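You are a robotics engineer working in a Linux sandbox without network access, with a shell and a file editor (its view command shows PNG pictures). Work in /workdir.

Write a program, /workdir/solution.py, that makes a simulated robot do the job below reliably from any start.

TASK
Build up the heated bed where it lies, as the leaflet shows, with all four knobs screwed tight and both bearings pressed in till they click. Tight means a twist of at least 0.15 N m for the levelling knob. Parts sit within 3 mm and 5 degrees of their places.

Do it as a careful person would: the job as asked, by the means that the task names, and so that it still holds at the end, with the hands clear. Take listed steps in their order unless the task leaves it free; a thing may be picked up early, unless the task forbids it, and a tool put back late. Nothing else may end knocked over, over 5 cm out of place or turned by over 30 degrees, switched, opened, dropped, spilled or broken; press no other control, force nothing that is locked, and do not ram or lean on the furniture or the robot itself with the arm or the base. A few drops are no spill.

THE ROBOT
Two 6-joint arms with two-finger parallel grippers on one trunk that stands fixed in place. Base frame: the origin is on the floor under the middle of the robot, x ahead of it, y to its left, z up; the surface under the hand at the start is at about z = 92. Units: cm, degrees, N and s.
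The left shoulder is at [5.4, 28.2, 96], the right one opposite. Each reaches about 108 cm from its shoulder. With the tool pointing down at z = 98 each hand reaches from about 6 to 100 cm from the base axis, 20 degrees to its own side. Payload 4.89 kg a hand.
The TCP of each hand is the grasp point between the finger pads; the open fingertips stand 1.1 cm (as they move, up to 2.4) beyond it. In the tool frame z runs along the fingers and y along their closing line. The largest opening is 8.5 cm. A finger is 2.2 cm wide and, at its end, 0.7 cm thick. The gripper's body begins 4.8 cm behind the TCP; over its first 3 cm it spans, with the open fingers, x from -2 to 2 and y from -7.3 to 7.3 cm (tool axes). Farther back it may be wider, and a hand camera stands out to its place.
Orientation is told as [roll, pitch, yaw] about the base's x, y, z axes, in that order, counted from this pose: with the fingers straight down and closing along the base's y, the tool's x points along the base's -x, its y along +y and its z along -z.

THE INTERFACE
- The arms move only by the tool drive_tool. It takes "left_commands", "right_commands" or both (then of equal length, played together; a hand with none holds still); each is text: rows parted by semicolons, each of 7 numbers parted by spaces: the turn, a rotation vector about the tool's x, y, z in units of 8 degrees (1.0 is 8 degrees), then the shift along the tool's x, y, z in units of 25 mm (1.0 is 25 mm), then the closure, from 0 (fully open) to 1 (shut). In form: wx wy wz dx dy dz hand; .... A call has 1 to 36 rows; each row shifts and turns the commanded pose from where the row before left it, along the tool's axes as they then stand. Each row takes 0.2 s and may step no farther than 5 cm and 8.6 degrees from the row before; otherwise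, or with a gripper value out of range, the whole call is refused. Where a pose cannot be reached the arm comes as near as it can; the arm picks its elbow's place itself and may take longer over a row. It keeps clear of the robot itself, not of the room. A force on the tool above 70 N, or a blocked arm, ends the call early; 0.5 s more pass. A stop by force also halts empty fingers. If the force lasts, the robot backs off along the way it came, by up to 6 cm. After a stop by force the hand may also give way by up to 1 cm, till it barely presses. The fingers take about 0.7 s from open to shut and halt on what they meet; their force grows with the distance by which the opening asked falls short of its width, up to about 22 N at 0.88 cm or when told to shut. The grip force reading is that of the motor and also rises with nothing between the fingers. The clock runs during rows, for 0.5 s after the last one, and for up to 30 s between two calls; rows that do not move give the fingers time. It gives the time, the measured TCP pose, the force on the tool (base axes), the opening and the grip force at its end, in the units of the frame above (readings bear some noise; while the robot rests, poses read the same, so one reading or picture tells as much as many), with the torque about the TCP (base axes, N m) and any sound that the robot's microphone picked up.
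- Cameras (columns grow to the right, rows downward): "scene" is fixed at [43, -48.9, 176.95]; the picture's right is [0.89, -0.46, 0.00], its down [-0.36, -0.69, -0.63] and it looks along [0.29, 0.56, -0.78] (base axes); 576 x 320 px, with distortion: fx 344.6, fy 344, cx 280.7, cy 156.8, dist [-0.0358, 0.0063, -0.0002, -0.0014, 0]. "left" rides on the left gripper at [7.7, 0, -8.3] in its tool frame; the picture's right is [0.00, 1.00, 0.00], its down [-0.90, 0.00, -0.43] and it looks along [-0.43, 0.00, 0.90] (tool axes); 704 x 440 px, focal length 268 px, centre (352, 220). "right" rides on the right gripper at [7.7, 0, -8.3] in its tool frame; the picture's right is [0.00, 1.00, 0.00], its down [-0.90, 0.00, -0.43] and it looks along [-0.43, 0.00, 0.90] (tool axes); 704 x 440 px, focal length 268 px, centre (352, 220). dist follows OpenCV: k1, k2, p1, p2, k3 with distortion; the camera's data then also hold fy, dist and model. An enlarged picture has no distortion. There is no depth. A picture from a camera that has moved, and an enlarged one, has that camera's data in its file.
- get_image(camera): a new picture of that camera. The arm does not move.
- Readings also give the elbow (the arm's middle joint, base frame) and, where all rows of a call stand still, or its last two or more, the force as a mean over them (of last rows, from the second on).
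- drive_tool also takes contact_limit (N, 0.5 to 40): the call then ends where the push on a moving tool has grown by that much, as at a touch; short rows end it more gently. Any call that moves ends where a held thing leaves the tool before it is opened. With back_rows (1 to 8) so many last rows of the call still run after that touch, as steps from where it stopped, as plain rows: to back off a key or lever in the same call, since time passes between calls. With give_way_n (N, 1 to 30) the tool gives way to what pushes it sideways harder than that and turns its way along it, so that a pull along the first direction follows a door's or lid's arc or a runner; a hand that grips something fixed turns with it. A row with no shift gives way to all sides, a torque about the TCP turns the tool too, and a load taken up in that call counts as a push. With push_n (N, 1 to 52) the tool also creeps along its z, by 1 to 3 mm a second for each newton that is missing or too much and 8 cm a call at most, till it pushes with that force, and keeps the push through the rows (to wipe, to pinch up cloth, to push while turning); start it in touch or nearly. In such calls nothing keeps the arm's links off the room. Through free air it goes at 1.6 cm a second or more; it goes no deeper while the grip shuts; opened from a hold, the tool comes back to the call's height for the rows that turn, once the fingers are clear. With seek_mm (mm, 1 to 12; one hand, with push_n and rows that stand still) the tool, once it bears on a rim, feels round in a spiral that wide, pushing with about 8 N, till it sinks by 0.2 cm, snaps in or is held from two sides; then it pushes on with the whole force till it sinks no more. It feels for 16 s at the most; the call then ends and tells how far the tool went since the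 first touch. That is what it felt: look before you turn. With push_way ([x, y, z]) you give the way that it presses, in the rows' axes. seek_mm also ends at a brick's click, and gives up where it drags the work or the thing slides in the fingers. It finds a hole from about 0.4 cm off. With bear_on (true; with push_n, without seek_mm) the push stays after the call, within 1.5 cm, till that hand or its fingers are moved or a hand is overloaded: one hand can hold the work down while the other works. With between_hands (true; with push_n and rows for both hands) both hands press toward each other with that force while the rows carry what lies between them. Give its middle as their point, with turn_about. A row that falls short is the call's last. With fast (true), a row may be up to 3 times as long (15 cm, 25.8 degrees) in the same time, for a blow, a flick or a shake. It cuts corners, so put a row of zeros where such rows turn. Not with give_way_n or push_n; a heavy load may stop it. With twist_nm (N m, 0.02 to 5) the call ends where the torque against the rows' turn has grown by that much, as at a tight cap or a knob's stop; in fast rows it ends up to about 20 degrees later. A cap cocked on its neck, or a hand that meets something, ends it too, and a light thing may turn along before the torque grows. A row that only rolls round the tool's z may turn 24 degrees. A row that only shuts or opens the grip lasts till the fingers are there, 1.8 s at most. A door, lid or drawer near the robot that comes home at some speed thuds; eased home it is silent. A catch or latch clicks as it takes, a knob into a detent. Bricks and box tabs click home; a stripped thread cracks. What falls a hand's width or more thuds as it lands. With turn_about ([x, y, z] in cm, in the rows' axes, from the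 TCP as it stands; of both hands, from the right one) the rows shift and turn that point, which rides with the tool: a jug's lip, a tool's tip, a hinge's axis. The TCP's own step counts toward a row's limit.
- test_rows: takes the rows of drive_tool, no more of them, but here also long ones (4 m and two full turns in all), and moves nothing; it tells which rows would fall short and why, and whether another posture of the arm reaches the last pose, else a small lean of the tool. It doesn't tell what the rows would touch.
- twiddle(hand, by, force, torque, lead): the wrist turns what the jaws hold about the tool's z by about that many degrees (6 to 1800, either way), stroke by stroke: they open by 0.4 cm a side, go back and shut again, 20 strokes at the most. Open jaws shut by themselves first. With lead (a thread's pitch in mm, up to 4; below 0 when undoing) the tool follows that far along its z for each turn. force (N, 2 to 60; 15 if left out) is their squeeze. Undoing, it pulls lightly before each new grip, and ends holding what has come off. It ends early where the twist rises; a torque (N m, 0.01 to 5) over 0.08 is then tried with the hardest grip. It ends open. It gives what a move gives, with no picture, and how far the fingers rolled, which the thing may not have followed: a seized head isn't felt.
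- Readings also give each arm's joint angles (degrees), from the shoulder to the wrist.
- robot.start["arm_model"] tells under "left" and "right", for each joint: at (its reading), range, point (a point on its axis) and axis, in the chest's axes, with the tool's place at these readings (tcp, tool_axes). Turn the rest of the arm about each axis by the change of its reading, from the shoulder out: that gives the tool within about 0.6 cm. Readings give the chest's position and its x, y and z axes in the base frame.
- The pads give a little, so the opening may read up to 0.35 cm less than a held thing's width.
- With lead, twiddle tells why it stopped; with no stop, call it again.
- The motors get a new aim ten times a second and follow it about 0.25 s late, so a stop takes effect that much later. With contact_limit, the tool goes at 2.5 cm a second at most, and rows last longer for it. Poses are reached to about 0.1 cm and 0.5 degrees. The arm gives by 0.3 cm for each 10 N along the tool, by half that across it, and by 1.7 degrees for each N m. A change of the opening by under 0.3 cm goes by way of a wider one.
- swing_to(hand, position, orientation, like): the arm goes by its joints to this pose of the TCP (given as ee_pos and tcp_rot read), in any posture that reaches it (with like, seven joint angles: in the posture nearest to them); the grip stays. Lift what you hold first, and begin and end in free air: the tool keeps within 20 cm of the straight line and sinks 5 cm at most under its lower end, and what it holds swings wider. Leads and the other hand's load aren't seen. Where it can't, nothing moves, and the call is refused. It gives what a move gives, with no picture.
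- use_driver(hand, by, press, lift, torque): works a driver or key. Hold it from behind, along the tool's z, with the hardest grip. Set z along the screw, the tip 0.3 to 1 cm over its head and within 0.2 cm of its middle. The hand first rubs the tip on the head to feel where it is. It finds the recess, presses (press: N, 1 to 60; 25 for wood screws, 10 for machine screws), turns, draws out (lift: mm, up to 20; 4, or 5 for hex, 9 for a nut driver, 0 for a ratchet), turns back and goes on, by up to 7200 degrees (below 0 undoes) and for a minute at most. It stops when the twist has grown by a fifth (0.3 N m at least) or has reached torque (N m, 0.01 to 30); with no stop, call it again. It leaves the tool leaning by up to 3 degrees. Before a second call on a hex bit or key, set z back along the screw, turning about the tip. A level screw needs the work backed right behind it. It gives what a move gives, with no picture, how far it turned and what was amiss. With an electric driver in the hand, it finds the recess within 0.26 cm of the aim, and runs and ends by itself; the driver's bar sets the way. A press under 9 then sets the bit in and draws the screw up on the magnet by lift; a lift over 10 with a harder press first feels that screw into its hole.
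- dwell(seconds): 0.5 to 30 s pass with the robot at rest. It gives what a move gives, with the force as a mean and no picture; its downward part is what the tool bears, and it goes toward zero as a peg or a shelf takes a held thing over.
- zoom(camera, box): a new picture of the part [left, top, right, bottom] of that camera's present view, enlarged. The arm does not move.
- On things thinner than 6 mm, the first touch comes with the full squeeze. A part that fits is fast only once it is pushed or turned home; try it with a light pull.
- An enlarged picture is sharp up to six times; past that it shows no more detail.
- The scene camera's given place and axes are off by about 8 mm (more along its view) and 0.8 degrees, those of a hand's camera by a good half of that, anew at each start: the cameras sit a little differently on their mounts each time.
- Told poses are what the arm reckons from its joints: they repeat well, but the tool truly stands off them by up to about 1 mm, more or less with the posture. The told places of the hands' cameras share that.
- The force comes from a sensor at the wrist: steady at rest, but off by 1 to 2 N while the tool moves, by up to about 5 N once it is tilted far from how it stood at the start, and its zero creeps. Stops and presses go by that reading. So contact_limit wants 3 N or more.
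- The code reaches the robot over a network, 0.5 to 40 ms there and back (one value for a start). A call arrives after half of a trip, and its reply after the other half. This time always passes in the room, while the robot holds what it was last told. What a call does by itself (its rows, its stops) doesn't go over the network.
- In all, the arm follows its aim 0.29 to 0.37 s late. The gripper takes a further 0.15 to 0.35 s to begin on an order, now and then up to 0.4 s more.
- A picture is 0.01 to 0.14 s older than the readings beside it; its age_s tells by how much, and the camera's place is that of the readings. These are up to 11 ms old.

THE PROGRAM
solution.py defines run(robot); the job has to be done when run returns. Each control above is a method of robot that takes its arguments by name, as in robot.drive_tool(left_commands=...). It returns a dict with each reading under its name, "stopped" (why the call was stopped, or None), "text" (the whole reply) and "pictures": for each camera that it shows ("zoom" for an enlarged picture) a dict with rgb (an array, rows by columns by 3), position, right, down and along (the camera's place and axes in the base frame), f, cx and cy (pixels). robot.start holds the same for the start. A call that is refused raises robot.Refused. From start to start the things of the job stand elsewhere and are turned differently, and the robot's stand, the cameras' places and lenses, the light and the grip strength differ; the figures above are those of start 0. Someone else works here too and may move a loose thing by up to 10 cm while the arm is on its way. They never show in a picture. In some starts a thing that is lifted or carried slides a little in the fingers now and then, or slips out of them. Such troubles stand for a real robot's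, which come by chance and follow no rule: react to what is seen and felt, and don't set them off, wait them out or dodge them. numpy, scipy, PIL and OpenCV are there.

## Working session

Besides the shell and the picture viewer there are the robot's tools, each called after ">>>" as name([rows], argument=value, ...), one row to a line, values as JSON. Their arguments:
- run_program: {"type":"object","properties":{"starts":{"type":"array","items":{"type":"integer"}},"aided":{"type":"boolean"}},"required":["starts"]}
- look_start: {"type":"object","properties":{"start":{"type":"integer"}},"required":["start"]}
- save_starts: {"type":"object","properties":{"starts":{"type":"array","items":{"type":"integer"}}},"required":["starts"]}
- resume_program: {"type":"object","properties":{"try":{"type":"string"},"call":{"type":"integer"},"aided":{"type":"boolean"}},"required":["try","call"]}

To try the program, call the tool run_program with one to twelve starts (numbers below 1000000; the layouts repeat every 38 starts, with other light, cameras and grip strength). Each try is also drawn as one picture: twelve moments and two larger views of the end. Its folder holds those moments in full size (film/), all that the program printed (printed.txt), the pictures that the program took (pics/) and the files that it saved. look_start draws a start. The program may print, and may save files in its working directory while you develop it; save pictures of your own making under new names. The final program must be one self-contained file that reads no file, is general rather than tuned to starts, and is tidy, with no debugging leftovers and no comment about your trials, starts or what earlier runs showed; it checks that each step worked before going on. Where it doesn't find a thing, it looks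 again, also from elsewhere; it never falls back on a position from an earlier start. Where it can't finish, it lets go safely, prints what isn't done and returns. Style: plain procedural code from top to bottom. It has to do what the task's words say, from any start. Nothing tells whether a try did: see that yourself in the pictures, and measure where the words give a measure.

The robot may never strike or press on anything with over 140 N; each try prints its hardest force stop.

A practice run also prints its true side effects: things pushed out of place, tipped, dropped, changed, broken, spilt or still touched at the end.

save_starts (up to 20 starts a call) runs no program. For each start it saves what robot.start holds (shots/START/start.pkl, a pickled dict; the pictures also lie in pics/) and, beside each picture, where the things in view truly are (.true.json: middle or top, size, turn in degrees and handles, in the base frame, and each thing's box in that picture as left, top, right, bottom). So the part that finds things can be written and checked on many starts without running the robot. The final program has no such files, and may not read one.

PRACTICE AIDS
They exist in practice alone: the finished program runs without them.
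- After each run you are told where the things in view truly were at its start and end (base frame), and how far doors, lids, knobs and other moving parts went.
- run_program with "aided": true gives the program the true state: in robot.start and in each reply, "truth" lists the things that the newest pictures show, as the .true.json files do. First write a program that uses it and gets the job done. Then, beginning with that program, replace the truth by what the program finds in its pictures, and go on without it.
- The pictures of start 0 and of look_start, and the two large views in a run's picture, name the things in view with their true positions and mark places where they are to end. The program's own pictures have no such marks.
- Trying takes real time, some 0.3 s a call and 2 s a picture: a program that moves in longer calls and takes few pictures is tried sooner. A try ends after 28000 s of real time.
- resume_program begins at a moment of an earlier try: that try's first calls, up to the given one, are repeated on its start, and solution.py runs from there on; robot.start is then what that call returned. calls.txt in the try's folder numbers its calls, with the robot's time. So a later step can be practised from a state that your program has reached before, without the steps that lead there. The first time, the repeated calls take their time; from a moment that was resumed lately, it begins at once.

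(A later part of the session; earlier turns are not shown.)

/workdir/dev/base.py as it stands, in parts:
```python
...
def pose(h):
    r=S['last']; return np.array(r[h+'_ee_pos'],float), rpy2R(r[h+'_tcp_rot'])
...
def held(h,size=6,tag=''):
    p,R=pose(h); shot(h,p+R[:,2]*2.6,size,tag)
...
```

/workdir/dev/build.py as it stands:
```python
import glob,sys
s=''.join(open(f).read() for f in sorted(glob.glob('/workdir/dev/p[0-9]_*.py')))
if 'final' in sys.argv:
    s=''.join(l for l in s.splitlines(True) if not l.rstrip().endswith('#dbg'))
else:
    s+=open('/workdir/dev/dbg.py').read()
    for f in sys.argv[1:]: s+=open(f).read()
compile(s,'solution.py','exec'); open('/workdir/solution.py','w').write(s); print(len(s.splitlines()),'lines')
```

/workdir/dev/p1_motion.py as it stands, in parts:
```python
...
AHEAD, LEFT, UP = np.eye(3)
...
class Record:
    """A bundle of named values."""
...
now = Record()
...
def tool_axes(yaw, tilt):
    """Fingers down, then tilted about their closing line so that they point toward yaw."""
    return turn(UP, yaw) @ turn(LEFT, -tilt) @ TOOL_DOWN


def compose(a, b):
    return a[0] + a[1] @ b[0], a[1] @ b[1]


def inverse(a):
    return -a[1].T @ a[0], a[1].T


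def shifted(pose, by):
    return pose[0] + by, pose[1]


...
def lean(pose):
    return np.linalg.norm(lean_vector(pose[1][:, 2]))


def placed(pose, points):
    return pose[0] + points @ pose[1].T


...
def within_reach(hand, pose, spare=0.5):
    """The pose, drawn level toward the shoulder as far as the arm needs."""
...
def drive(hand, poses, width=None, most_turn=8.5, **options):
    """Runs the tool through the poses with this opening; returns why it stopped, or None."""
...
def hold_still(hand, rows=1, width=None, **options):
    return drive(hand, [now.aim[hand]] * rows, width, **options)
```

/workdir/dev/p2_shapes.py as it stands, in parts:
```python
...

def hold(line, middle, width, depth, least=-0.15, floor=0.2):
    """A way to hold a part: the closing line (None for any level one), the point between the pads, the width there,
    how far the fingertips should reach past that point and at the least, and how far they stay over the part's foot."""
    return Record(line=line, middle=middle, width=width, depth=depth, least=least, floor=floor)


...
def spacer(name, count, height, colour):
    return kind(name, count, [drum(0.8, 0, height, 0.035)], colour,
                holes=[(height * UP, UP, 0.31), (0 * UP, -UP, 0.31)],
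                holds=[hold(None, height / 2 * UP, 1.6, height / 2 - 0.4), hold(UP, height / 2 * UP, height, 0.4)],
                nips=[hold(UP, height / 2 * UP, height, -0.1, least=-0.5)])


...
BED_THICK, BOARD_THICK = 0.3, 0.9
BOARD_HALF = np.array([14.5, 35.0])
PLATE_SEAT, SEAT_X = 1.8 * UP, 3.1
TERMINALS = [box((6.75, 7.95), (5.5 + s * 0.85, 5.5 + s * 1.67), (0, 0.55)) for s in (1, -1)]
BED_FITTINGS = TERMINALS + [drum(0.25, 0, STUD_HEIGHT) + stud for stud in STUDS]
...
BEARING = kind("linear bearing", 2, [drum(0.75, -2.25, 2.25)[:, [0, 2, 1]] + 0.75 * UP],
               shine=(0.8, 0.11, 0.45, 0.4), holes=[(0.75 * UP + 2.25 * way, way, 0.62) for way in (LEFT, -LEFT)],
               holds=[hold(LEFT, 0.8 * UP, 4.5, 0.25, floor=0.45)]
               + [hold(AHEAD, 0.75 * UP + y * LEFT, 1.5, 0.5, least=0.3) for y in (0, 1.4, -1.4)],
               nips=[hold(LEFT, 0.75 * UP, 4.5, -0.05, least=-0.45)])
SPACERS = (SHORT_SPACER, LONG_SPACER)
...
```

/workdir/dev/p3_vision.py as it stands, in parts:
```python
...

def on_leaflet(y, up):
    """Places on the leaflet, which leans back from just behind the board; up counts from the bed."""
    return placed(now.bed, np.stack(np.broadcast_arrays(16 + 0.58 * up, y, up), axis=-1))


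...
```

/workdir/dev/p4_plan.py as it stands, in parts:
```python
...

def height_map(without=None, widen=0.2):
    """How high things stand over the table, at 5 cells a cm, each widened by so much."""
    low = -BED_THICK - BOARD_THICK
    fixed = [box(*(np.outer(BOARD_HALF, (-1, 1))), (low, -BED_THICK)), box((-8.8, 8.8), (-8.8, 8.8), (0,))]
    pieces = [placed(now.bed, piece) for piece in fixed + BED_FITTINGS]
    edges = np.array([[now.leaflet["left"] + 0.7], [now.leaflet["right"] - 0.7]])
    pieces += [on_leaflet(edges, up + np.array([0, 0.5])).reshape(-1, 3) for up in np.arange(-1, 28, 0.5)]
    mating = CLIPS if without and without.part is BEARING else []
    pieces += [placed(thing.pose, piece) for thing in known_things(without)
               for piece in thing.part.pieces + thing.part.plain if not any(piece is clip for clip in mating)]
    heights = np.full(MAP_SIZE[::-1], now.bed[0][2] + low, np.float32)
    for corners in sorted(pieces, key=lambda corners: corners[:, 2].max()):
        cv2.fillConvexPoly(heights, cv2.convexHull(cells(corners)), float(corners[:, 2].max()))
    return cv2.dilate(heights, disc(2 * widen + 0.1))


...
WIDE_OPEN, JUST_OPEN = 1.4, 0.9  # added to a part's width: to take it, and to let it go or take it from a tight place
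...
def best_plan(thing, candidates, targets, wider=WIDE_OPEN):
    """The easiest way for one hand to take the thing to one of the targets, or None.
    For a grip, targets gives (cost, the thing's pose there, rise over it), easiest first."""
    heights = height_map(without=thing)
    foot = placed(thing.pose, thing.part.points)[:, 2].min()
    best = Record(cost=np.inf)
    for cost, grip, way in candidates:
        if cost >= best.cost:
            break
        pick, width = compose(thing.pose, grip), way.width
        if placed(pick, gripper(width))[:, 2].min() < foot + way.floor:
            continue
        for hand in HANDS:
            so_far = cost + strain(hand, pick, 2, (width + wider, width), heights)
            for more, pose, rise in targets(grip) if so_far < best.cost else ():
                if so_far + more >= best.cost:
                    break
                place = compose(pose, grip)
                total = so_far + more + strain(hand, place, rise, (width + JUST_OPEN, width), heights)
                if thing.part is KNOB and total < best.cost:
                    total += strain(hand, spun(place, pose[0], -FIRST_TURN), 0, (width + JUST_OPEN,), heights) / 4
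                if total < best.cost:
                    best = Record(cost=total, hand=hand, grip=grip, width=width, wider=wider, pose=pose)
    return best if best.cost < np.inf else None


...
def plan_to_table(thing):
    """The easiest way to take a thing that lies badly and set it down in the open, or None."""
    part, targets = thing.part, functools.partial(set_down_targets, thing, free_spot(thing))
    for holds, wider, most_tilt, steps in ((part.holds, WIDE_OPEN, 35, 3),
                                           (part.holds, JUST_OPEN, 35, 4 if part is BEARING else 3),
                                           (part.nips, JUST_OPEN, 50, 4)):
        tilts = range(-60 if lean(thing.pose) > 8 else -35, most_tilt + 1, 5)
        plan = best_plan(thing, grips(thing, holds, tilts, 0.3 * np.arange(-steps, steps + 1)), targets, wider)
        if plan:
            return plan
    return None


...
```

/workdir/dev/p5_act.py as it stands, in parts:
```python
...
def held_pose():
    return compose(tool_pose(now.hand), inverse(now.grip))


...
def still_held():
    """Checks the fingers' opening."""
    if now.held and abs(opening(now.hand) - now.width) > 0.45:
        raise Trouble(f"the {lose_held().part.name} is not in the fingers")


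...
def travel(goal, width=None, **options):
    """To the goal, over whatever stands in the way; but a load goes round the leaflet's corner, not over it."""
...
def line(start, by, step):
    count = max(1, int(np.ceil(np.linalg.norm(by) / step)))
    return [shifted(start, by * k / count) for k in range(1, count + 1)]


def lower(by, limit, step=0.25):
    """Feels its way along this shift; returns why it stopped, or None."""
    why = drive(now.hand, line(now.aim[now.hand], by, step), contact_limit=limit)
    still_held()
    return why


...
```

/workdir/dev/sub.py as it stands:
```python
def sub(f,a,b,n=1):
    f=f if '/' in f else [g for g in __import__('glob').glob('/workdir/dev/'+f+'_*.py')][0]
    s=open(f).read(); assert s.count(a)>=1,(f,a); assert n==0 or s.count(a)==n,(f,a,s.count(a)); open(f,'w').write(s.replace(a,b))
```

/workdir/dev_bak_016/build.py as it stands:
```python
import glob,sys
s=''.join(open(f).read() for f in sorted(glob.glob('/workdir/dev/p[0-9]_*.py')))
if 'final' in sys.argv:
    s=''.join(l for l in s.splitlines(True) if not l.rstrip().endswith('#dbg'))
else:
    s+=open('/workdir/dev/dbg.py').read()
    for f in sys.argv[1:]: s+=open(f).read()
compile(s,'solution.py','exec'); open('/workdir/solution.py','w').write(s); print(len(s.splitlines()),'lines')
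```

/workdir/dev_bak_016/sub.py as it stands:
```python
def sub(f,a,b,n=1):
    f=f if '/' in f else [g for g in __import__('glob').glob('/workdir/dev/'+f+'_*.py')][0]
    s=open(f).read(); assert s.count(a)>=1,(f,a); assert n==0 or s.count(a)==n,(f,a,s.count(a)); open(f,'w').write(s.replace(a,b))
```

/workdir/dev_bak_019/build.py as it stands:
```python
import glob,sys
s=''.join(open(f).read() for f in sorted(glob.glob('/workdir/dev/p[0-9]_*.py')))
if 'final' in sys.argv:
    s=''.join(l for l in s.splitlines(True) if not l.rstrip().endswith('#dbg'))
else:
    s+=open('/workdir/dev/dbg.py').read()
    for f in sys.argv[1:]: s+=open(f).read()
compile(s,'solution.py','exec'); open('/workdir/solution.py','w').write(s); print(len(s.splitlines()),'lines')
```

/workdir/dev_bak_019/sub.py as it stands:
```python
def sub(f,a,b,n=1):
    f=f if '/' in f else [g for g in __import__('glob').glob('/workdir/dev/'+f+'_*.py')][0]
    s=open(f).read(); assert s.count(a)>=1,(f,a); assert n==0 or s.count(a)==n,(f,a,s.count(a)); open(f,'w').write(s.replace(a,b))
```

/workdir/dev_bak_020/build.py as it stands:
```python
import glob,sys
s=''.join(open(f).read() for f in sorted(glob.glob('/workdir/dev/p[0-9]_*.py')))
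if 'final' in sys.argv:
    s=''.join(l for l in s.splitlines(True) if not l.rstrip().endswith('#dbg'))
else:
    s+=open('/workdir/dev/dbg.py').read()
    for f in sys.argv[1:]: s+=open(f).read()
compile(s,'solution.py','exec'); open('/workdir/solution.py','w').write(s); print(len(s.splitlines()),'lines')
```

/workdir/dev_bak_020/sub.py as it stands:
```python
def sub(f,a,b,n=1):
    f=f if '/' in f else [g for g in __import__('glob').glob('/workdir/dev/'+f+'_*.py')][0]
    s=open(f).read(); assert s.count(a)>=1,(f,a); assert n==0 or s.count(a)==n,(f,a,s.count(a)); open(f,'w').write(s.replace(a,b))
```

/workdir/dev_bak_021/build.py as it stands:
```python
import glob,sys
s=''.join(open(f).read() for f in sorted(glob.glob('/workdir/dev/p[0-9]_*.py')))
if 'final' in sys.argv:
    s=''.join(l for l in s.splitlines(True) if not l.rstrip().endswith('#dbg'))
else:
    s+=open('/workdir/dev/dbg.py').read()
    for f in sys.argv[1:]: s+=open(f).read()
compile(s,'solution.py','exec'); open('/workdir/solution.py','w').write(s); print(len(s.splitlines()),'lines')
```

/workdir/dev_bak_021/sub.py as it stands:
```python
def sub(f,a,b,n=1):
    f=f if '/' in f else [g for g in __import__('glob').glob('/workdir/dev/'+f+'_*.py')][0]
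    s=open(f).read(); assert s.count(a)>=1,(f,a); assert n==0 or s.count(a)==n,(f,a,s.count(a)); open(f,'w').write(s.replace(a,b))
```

View /workdir/tmp_a.png

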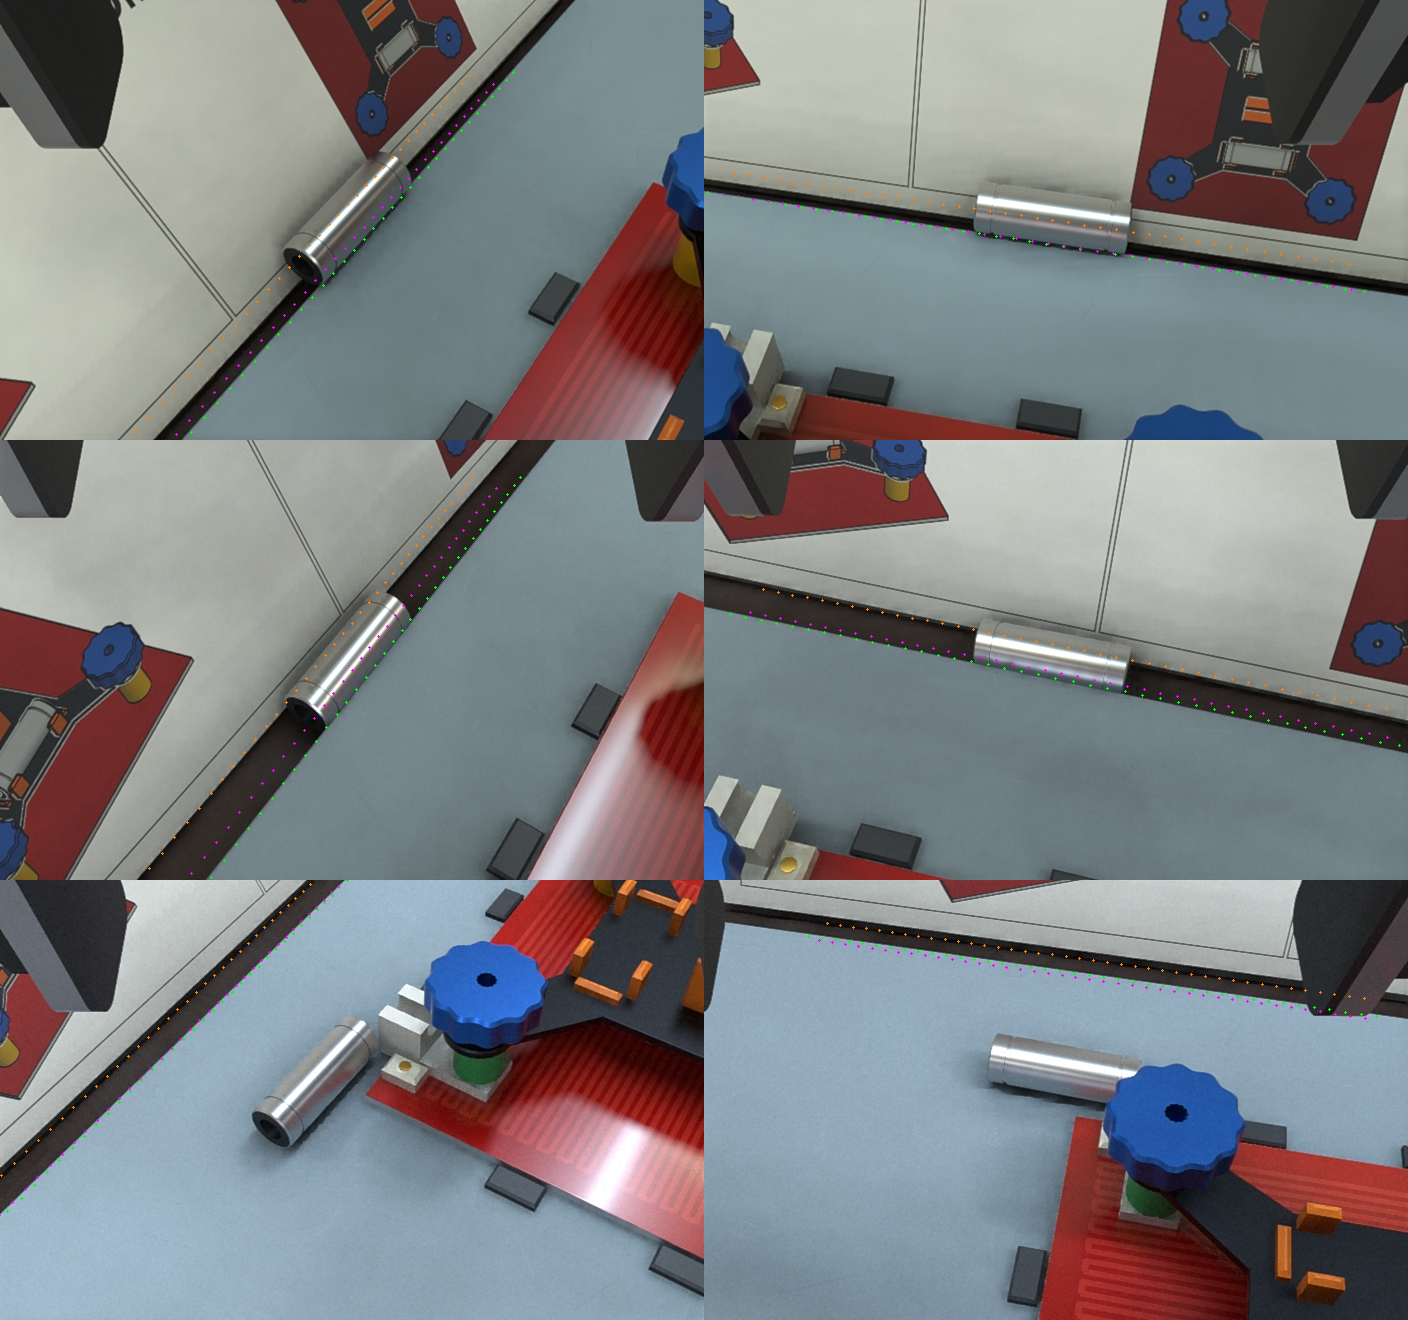

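```bash
cd /workdir; cat > /tmp/f5.py <<'EOF'
exec(open('dev/sub.py').read())
sub('p3','''def on_leaflet(y, up):
    """Places on the leaflet, which leans back from just behind the board; up counts from the bed."""
    return placed(now.bed, np.stack(np.broadcast_arrays(16 + 0.58 * up, y, up), axis=-1))
''','''def on_leaflet(y, up, back=0):
    """Places on the leaflet, which leans back from just behind the board; up counts from the bed."""
    return placed(now.bed, np.stack(np.broadcast_arrays(LEAFLET_X + back + LEAFLET_SLOPE * up, y, up), axis=-1))
''')
sub('p2','''BOARD_HALF = np.array([14.5, 35.0])
''','''BOARD_HALF = np.array([14.5, 35.0])
LEAFLET_X, LEAFLET_SLOPE = 16, 0.58  # how near it may stand behind the bed's middle, and how it leans back
''')
sub('p4','''def height_map(without=None, widen=0.2):''','''def leaflet_back(thing):
    """By how much the leaflet must stand farther back, going by a thing that lies in the groove before it."""
    x, y, up = placed(compose(inverse(now.bed), thing.pose), thing.part.points).T
    before = now.leaflet["right"] + 2 < y.mean() < now.leaflet["left"] - 2 and x.mean() < LEAFLET_X + 1
    return np.clip(np.max(x - LEAFLET_SLOPE * up) - LEAFLET_X, 0, 1) if before else 0


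def height_map(without=None, widen=0.2):''')
sub('p4','''    pieces += [on_leaflet(edges, up + np.array([0, 0.5])).reshape(-1, 3) for up in np.arange(-1, 28, 0.5)]
''','''    back = leaflet_back(without) if without else 0
    pieces += [on_leaflet(edges, up + np.array([0, 0.25]), back).reshape(-1, 3) for up in np.arange(-1, 28, 0.25)]
''')
EOF
python /tmp/f5.py; python /tmp/t18.py | grep -c None; python /tmp/t18.py | tail -40
```

```text
55
[74. 10.] line [15.3   0.   -0.45] None 1.1
[74. 10.] line [15.3  12.   -0.45] (np.float64(2.3), 'left', 4.5, 0.9, array([ 0.9 ,  0.  , -0.35]), 0, 0, None) 0.9
[74. 10.] line [15.15  0.    0.05] (np.float64(2.5), 'left', 4.5, 1.4, array([ 0.6,  0. , -0.1]), 5, 5, None) 0.1
[74. 10.] line [15.15 12.    0.05] (np.float64(2.0), 'left', 4.5, 1.4, array([0.9, 0. , 0. ]), 0, 0, None) 0.1
[74. 10.] line [15.   0.   0.3] (np.float64(1.9), 'left', 4.5, 1.4, array([0.6, 0. , 0.1]), 5, 5, None) 0.1
[74. 10.] line [15.  12.   0.3] (np.float64(1.4), 'left', 4.5, 1.4, array([0.9, 0. , 0.2]), 0, 0, None) 0.1
[74. 10.] long [15.3  0.  -0.4] (np.float64(22.6), 'left', 1.8, 0.9, array([ 0.3,  0. , -0.5]), 5, 9, None) 1.3
[74. 10.] long [15.3 12.  -0.4] (np.float64(21.9), 'left', 1.8, 0.9, array([ 0.6,  0. , -0.4]), 0, 9, None) 1.3
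[74. 10.] shor [15.25  0.   -0.1 ] (np.float64(27.2), 'left', 1.4, 1.4, array([ 0.6,  0. , -0.1]), 5, 9, None) 0.5
[74. 10.] shor [15.25 12.   -0.1 ] (np.float64(26.6), 'left', 1.4, 1.4, array([0.9, 0. , 0. ]), 0, 9, None) 0.5
[79.  5.] line [15.3   0.   -0.45] None 1.0
[79.  5.] line [15.3  12.   -0.45] None 1.0
[79.  5.] line [15.15  0.    0.05] (np.float64(4.0), 'left', 4.5, 0.9, array([ 0.3 ,  0.  , -0.35]), 20, 20, None) 0.9
[79.  5.] line [15.15 12.    0.05] (np.float64(3.1), 'left', 4.5, 1.4, array([ 0.59,  0.  , -0.1 ]), 10, 10, None) 0.2
[79.  5.] line [15.   0.   0.3] (np.float64(4.3), 'left', 4.5, 1.4, array([ 0.28,  0.  , -0.2 ]), 20, 20, None) 0.2
[79.  5.] line [15.  12.   0.3] (np.float64(3.1), 'left', 4.5, 1.4, array([ 0.59,  0.  , -0.1 ]), 10, 10, None) 0.2
[79.  5.] long [15.3  0.  -0.4] (np.float64(30.8), 'right', 1.8, 0.9, array([ 0.9,  0. , -0.5]), -40, 9, None) 1.3
[79.  5.] long [15.3 12.  -0.4] (np.float64(27.1), 'left', 1.8, 0.9, array([-0.9,  0. , -0.5]), 35, 9, None) 1.2
[79.  5.] shor [15.25  0.   -0.1 ] (np.float64(23.3), 'left', 1.4, 0.9, array([ 0. ,  0. , -0.4]), 20, 9, None) 1.2
[79.  5.] shor [15.25 12.   -0.1 ] (np.float64(22.7), 'left', 1.4, 0.9, array([ 0.3,  0. , -0.4]), 15, 9, None) 1.2
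[84. -5.] line [15.3   0.   -0.45] None 0.9
[84. -5.] line [15.3  12.   -0.45] None 0.9
[84. -5.] line [15.15  0.    0.05] None 0.9
[84. -5.] line [15.15 12.    0.05] (np.float64(6.1), 'left', 4.5, 0.9, array([-0.  ,  0.  , -0.45]), 30, 30, None) 0.9
[84. -5.] line [15.   0.   0.3] (np.float64(7.2), 'right', 4.5, 0.9, array([-0.6 ,  0.  , -0.35]), 30, 30, None) 1.0
[84. -5.] line [15.  12.   0.3] (np.float64(6.7), 'left', 4.5, 1.4, array([-0.33,  0.  , -0.19]), 30, 30, None) 0.2
[84. -5.] long [15.3  0.  -0.4] None 1.3
[84. -5.] long [15.3 12.  -0.4] (np.float64(27.1), 'left', 1.8, 0.9, array([-0.9,  0. , -0.5]), 35, 9, None) 1.3
[84. -5.] shor [15.25 -0.   -0.1 ] (np.float64(26.6), 'right', 1.4, 0.9, array([-0.6,  0. , -0.5]), 30, 9, None) 1.2
[84. -5.] shor [15.25 12.   -0.1 ] (np.float64(25.8), 'left', 1.4, 0.9, array([-0.3,  0. , -0.5]), 30, 9, None) 1.1
[84. 15.] line [15.3   0.   -0.45] None 1.0
[84. 15.] line [15.3  12.   -0.45] None 1.0
[84. 15.] line [15.15  0.    0.05] (np.float64(4.4), 'left', 4.5, 0.9, array([ 0.3 ,  0.  , -0.35]), 20, 20, None) 1.0
[84. 15.] line [15.15 12.    0.05] (np.float64(3.4), 'left', 4.5, 0.9, array([ 0.6 ,  0.  , -0.25]), 15, 15, None) 0.9
[84. 15.] line [15.   0.   0.3] (np.float64(4.5), 'left', 4.5, 1.4, array([-0.02,  0.  , -0.2 ]), 25, 25, None) 0.2
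[84. 15.] line [15.  12.   0.3] (np.float64(3.6), 'left', 4.5, 1.4, array([ 0.29,  0.  , -0.2 ]), 15, 15, None) 0.2
[84. 15.] long [15.3  0.  -0.4] None 1.2
[84. 15.] long [15.3 12.  -0.4] (np.float64(27.1), 'left', 1.8, 0.9, array([-0.9,  0. , -0.5]), 35, 9, None) 1.3
[84. 15.] shor [15.25  0.   -0.1 ] (np.float64(23.9), 'left', 1.4, 0.9, array([-0. ,  0. , -0.5]), 25, 9, None) 1.3
[84. 15.] shor [15.25 12.   -0.1 ] (np.float64(23.2), 'left', 1.4, 0.9, array([ 0.3,  0. , -0.4]), 15, 9, None) 1.3
```

```bash
cd /workdir; cat > /tmp/f6.py <<'EOF'
exec(open('dev/sub.py').read())
sub('p4','''    for holds, wider, most_tilt, steps in ((part.holds, WIDE_OPEN, 35, 3),
                                           (part.holds, JUST_OPEN, 35, 4 if part is BEARING else 3),
                                           (part.nips, JUST_OPEN, 50, 4)):
        tilts = range(-60 if lean(thing.pose) > 8 else -35, most_tilt + 1, 5)
''','''    for holds, wider, steps in ((part.holds, WIDE_OPEN, 3), (part.holds, JUST_OPEN, 4 if part is BEARING else 3),
                                (part.nips, JUST_OPEN, 4)):
        tilts = range(-60 if lean(thing.pose) > 8 or holds is part.nips else -35, 36, 5)
''')
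EOF
python /tmp/f6.py; python /tmp/t18.py | grep "15.3 \|15.15"
```

```text
[69.  5.] line [15.3  -0.   -0.45] (np.float64(2.5), 'left', 4.5, 0.9, array([ 0.6 ,  0.  , -0.45]), 0, 0, None) 1.0
[69.  5.] line [15.3  12.   -0.45] (np.float64(2.1), 'left', 4.5, 0.9, array([ 0.6 ,  0.  , -0.45]), 0, 0, None) 0.9
[69.  5.] line [15.15  0.    0.05] (np.float64(2.2), 'left', 4.5, 1.4, array([0.9, 0. , 0. ]), 0, 0, None) 0.1
[69.  5.] line [15.15 12.    0.05] (np.float64(2.0), 'left', 4.5, 1.4, array([0.9, 0. , 0. ]), 0, 0, None) 0.1
[69.  5.] long [15.3  0.  -0.4] (np.float64(22.1), 'left', 1.8, 0.9, array([ 0.3,  0. , -0.5]), 5, 9, None) 1.5
[69.  5.] long [15.3 12.  -0.4] (np.float64(37.1), 'right', 1.8, 0.9, array([0.9, 0. , 0. ]), -50, 9, None) 1.1
[74. 10.] line [15.3   0.   -0.45] None 1.1
[74. 10.] line [15.3  12.   -0.45] (np.float64(2.3), 'left', 4.5, 0.9, array([ 0.9 ,  0.  , -0.35]), 0, 0, None) 0.9
[74. 10.] line [15.15  0.    0.05] (np.float64(2.5), 'left', 4.5, 1.4, array([ 0.6,  0. , -0.1]), 5, 5, None) 0.1
[74. 10.] line [15.15 12.    0.05] (np.float64(2.0), 'left', 4.5, 1.4, array([0.9, 0. , 0. ]), 0, 0, None) 0.1
[74. 10.] long [15.3  0.  -0.4] (np.float64(22.6), 'left', 1.8, 0.9, array([ 0.3,  0. , -0.5]), 5, 9, None) 1.3
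[74. 10.] long [15.3 12.  -0.4] (np.float64(21.9), 'left', 1.8, 0.9, array([ 0.6,  0. , -0.4]), 0, 9, None) 1.4
[79.  5.] line [15.3   0.   -0.45] None 1.0
[79.  5.] line [15.3  12.   -0.45] None 1.0
[79.  5.] line [15.15  0.    0.05] (np.float64(4.0), 'left', 4.5, 0.9, array([ 0.3 ,  0.  , -0.35]), 20, 20, None) 1.0
[79.  5.] line [15.15 12.    0.05] (np.float64(3.1), 'left', 4.5, 1.4, array([ 0.59,  0.  , -0.1 ]), 10, 10, None) 0.2
[79.  5.] long [15.3  0.  -0.4] (np.float64(30.8), 'right', 1.8, 0.9, array([ 0.9,  0. , -0.5]), -40, 9, None) 1.3
[79.  5.] long [15.3 12.  -0.4] (np.float64(27.1), 'left', 1.8, 0.9, array([-0.9,  0. , -0.5]), 35, 9, None) 1.2
[84. -5.] line [15.3   0.   -0.45] None 0.9
[84. -5.] line [15.3  12.   -0.45] None 0.9
[84. -5.] line [15.15  0.    0.05] None 0.9
[84. -5.] line [15.15 12.    0.05] (np.float64(6.1), 'left', 4.5, 0.9, array([-0.  ,  0.  , -0.45]), 30, 30, None) 0.9
[84. -5.] long [15.3  0.  -0.4] None 1.1
[84. -5.] long [15.3 12.  -0.4] (np.float64(27.1), 'left', 1.8, 0.9, array([-0.9,  0. , -0.5]), 35, 9, None) 1.1
[84. 15.] line [15.3   0.   -0.45] None 0.9
[84. 15.] line [15.3  12.   -0.45] None 1.0
[84. 15.] line [15.15  0.    0.05] (np.float64(4.4), 'left', 4.5, 0.9, array([ 0.3 ,  0.  , -0.35]), 20, 20, None) 0.9
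[84. 15.] line [15.15 12.    0.05] (np.float64(3.4), 'left', 4.5, 0.9, array([ 0.6 ,  0.  , -0.25]), 15, 15, None) 0.9
[84. 15.] long [15.3  0.  -0.4] None 1.2
[84. 15.] long [15.3 12.  -0.4] (np.float64(27.1), 'left', 1.8, 0.9, array([-0.9,  0. , -0.5]), 35, 9, None) 1.3
```

```bash
cd /workdir; cat > /tmp/f7.py <<'EOF'
exec(open('dev/sub.py').read())
sub('p2','''def hold(line, middle, width, depth, least=-0.15, floor=0.2):
    """A way to hold a part: the closing line (None for any level one), the point between the pads, the width there,
    how far the fingertips should reach past that point and at the least, and how far they stay over the part's foot."""
    return Record(line=line, middle=middle, width=width, depth=depth, least=least, floor=floor)''',
'''def hold(line, middle, width, depth, least=-0.15, floor=0.2, room=0.15):
    """A way to hold a part: the closing line (None for any level one), the point between the pads and the width.

    depth, least: how far the fingertips should reach past that point, and how far they must.
    floor, room: how far they stay over the part's foot, and over other things.
    """
    return Record(line=line, middle=middle, width=width, depth=depth, least=least, floor=floor, room=room)''')
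sub('p2','-0.1, least=-0.5)','0, least=-0.5, room=0)')
sub('p2','-0.05, least=-0.45)','0, least=-0.5, room=0)')
sub('p4','(width + wider, width), heights)','(width + wider, width), heights, way.room)')
EOF
python /tmp/f7.py; python /tmp/t18.py | grep "15.3 \|15.15\|021"
```

```text
021_start224 [-3.439 -6.995  0.781] (np.float64(13.1), 'left', 1.5, 1.4, array([-2. , -0. ,  0.5]), 0, 0, array([1.5, 0. , 0. ])) 0.4
021_start214 [15.23  -0.373 -0.306] (np.float64(2.3), 'left', 4.5, 0.9, array([ 0.6,  0. , -0.2]), 5, 5, None) 0.9
021_start212 [9.343 8.566 0.45 ] None 1.1
[69.  5.] line [15.3  -0.   -0.45] (np.float64(2.0), 'left', 4.5, 0.9, array([ 0.3,  0. , -0.4]), 5, 5, None) 1.0
[69.  5.] line [15.3  12.   -0.45] (np.float64(1.8), 'left', 4.5, 0.9, array([ 0.6,  0. , -0.3]), 0, 0, None) 0.9
[69.  5.] line [15.15  0.    0.05] (np.float64(2.2), 'left', 4.5, 1.4, array([0.9, 0. , 0. ]), 0, 0, None) 0.1
[69.  5.] line [15.15 12.    0.05] (np.float64(2.0), 'left', 4.5, 1.4, array([0.9, 0. , 0. ]), 0, 0, None) 0.1
[69.  5.] long [15.3  0.  -0.4] (np.float64(22.0), 'left', 1.8, 0.9, array([ 0.6,  0. , -0.2]), 0, 9, None) 1.5
[69.  5.] long [15.3 12.  -0.4] (np.float64(37.1), 'right', 1.8, 0.9, array([0.9, 0. , 0. ]), -50, 9, None) 1.1
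[74. 10.] line [15.3   0.   -0.45] (np.float64(2.5), 'left', 4.5, 0.9, array([ 0.3,  0. , -0.4]), 5, 5, None) 0.9
[74. 10.] line [15.3  12.   -0.45] (np.float64(2.0), 'left', 4.5, 0.9, array([ 0.9,  0. , -0.2]), 0, 0, None) 0.9
[74. 10.] line [15.15  0.    0.05] (np.float64(2.5), 'left', 4.5, 1.4, array([ 0.6,  0. , -0.1]), 5, 5, None) 0.1
[74. 10.] line [15.15 12.    0.05] (np.float64(2.0), 'left', 4.5, 1.4, array([0.9, 0. , 0. ]), 0, 0, None) 0.1
[74. 10.] long [15.3  0.  -0.4] (np.float64(22.3), 'left', 1.8, 0.9, array([ 0. ,  0. , -0.5]), 10, 9, None) 1.4
[74. 10.] long [15.3 12.  -0.4] (np.float64(21.6), 'left', 1.8, 0.9, array([ 0.6,  0. , -0.2]), 0, 9, None) 1.4
[79.  5.] line [15.3   0.   -0.45] (np.float64(9.6), 'left', 4.5, 0.9, array([ 0.6,  0. , -0.5]), -30, -30, None) 1.1
[79.  5.] line [15.3  12.   -0.45] (np.float64(3.0), 'left', 4.5, 0.9, array([-0. ,  0. , -0.5]), 15, 15, None) 0.9
[79.  5.] line [15.15  0.    0.05] (np.float64(3.7), 'left', 4.5, 0.9, array([ 0.3,  0. , -0.2]), 20, 20, None) 0.9
[79.  5.] line [15.15 12.    0.05] (np.float64(3.1), 'left', 4.5, 1.4, array([ 0.59,  0.  , -0.1 ]), 10, 10, None) 0.1
[79.  5.] long [15.3  0.  -0.4] (np.float64(24.7), 'left', 1.8, 0.9, array([-0.3,  0. , -0.5]), 25, 9, None) 1.2
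[79.  5.] long [15.3 12.  -0.4] (np.float64(22.5), 'left', 1.8, 0.9, array([ 0. ,  0. , -0.4]), 15, 9, None) 1.2
[84. -5.] line [15.3   0.   -0.45] None 1.0
[84. -5.] line [15.3  12.   -0.45] (np.float64(8.7), 'left', 4.5, 0.9, array([-0.9,  0. , -0.5]), 35, 35, None) 1.0
[84. -5.] line [15.15  0.    0.05] (np.float64(6.7), 'right', 4.5, 0.9, array([-0.3,  0. , -0.3]), 30, 30, None) 0.9
[84. -5.] line [15.15 12.    0.05] (np.float64(5.8), 'left', 4.5, 0.9, array([-0. ,  0. , -0.3]), 30, 30, None) 0.9
[84. -5.] long [15.3  0.  -0.4] None 1.1
[84. -5.] long [15.3 12.  -0.4] (np.float64(26.6), 'left', 1.8, 0.9, array([-0.6,  0. , -0.5]), 30, 9, None) 1.2
[84. 15.] line [15.3   0.   -0.45] None 1.0
[84. 15.] line [15.3  12.   -0.45] (np.float64(3.6), 'left', 4.5, 0.9, array([-0. ,  0. , -0.5]), 15, 15, None) 0.9
[84. 15.] line [15.15  0.    0.05] (np.float64(4.1), 'left', 4.5, 0.9, array([ 0.3,  0. , -0.2]), 20, 20, None) 0.9
[84. 15.] line [15.15 12.    0.05] (np.float64(3.1), 'left', 4.5, 0.9, array([ 0.6,  0. , -0.1]), 15, 15, None) 0.8
[84. 15.] long [15.3  0.  -0.4] (np.float64(24.8), 'left', 1.8, 0.9, array([-0.3,  0. , -0.5]), 25, 9, None) 1.2
[84. 15.] long [15.3 12.  -0.4] (np.float64(23.2), 'left', 1.8, 0.9, array([ 0. ,  0. , -0.4]), 15, 9, None) 1.2
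```

```bash
cd /workdir; cat > dev/x_drop3.py <<'EOF'

_put_on = put_on
DROPS = dict(rng=None, at=-1, n=0)
def put_on(plan):
    if DROPS["rng"] is None: DROPS["rng"] = np.random.default_rng(int(now.whole["left"].rgb.sum()))
    rng = DROPS["rng"]; done = sum(t.fitted for t in now.things); part = now.held.part
    if DROPS["at"] != done: DROPS["at"], DROPS["n"] = done, 0
    DROPS["n"] += 1
    if DROPS["n"] == 1 and (done in (10, 11) or done in (1, 3) and rng.random() < 0.6):
        if done == 11:
            yaw = rng.choice((0, 180)); y = rng.choice((-1, 1)) * rng.uniform(0, 4.5)
            at = placed(now.bed, np.array([-9.0 if now.bed[0][0] > 76 else rng.choice((-9.0, 9.3)), y, 0.6]))
            goal = within_reach(now.hand, compose((at, plan.pose[1]), now.grip), 1)
            travel(shifted(goal, 4 * UP)); lower(-4 * UP, 4, 0.4)
            drive(now.hand, line(now.aim[now.hand], np.sign(now.bed[0][0] - at[0]) * 0.3 * AHEAD, 0.5), now.width + 1.5)
        else:
            at = placed(now.bed, np.array([14.9 if part is BEARING else 14.75, rng.uniform(-14, 14), 0.5]))
            R = tool_axes(0, 25) @ now.grip[1].T
            goal = within_reach(now.hand, compose((at - R @ part.middle, R), now.grip), 1)
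            travel(shifted(goal, 4 * UP)); lower(-4 * UP, 4, 0.4); hold_still(now.hand, 1, now.width + 1.5)
        where = compose(inverse(now.bed), held_pose())[0]
        note("INJECTED drop", part.name, "bed xy", where); print("drop", part.name[:8], where.round())
        still_held()
    _put_on(plan)
def screw_down(knob):
    knob.pose = shifted(knob.pose, 0.45 * UP)
_note = note
def note(*a):
    _note(*a)
    if a[0] == "drag": print("drag", bool(a[1]))
    if a[0] == "   way out": print("way out")
EOF
python dev/build.py dev/x_drop3.py
```

```text
1815 lines
```

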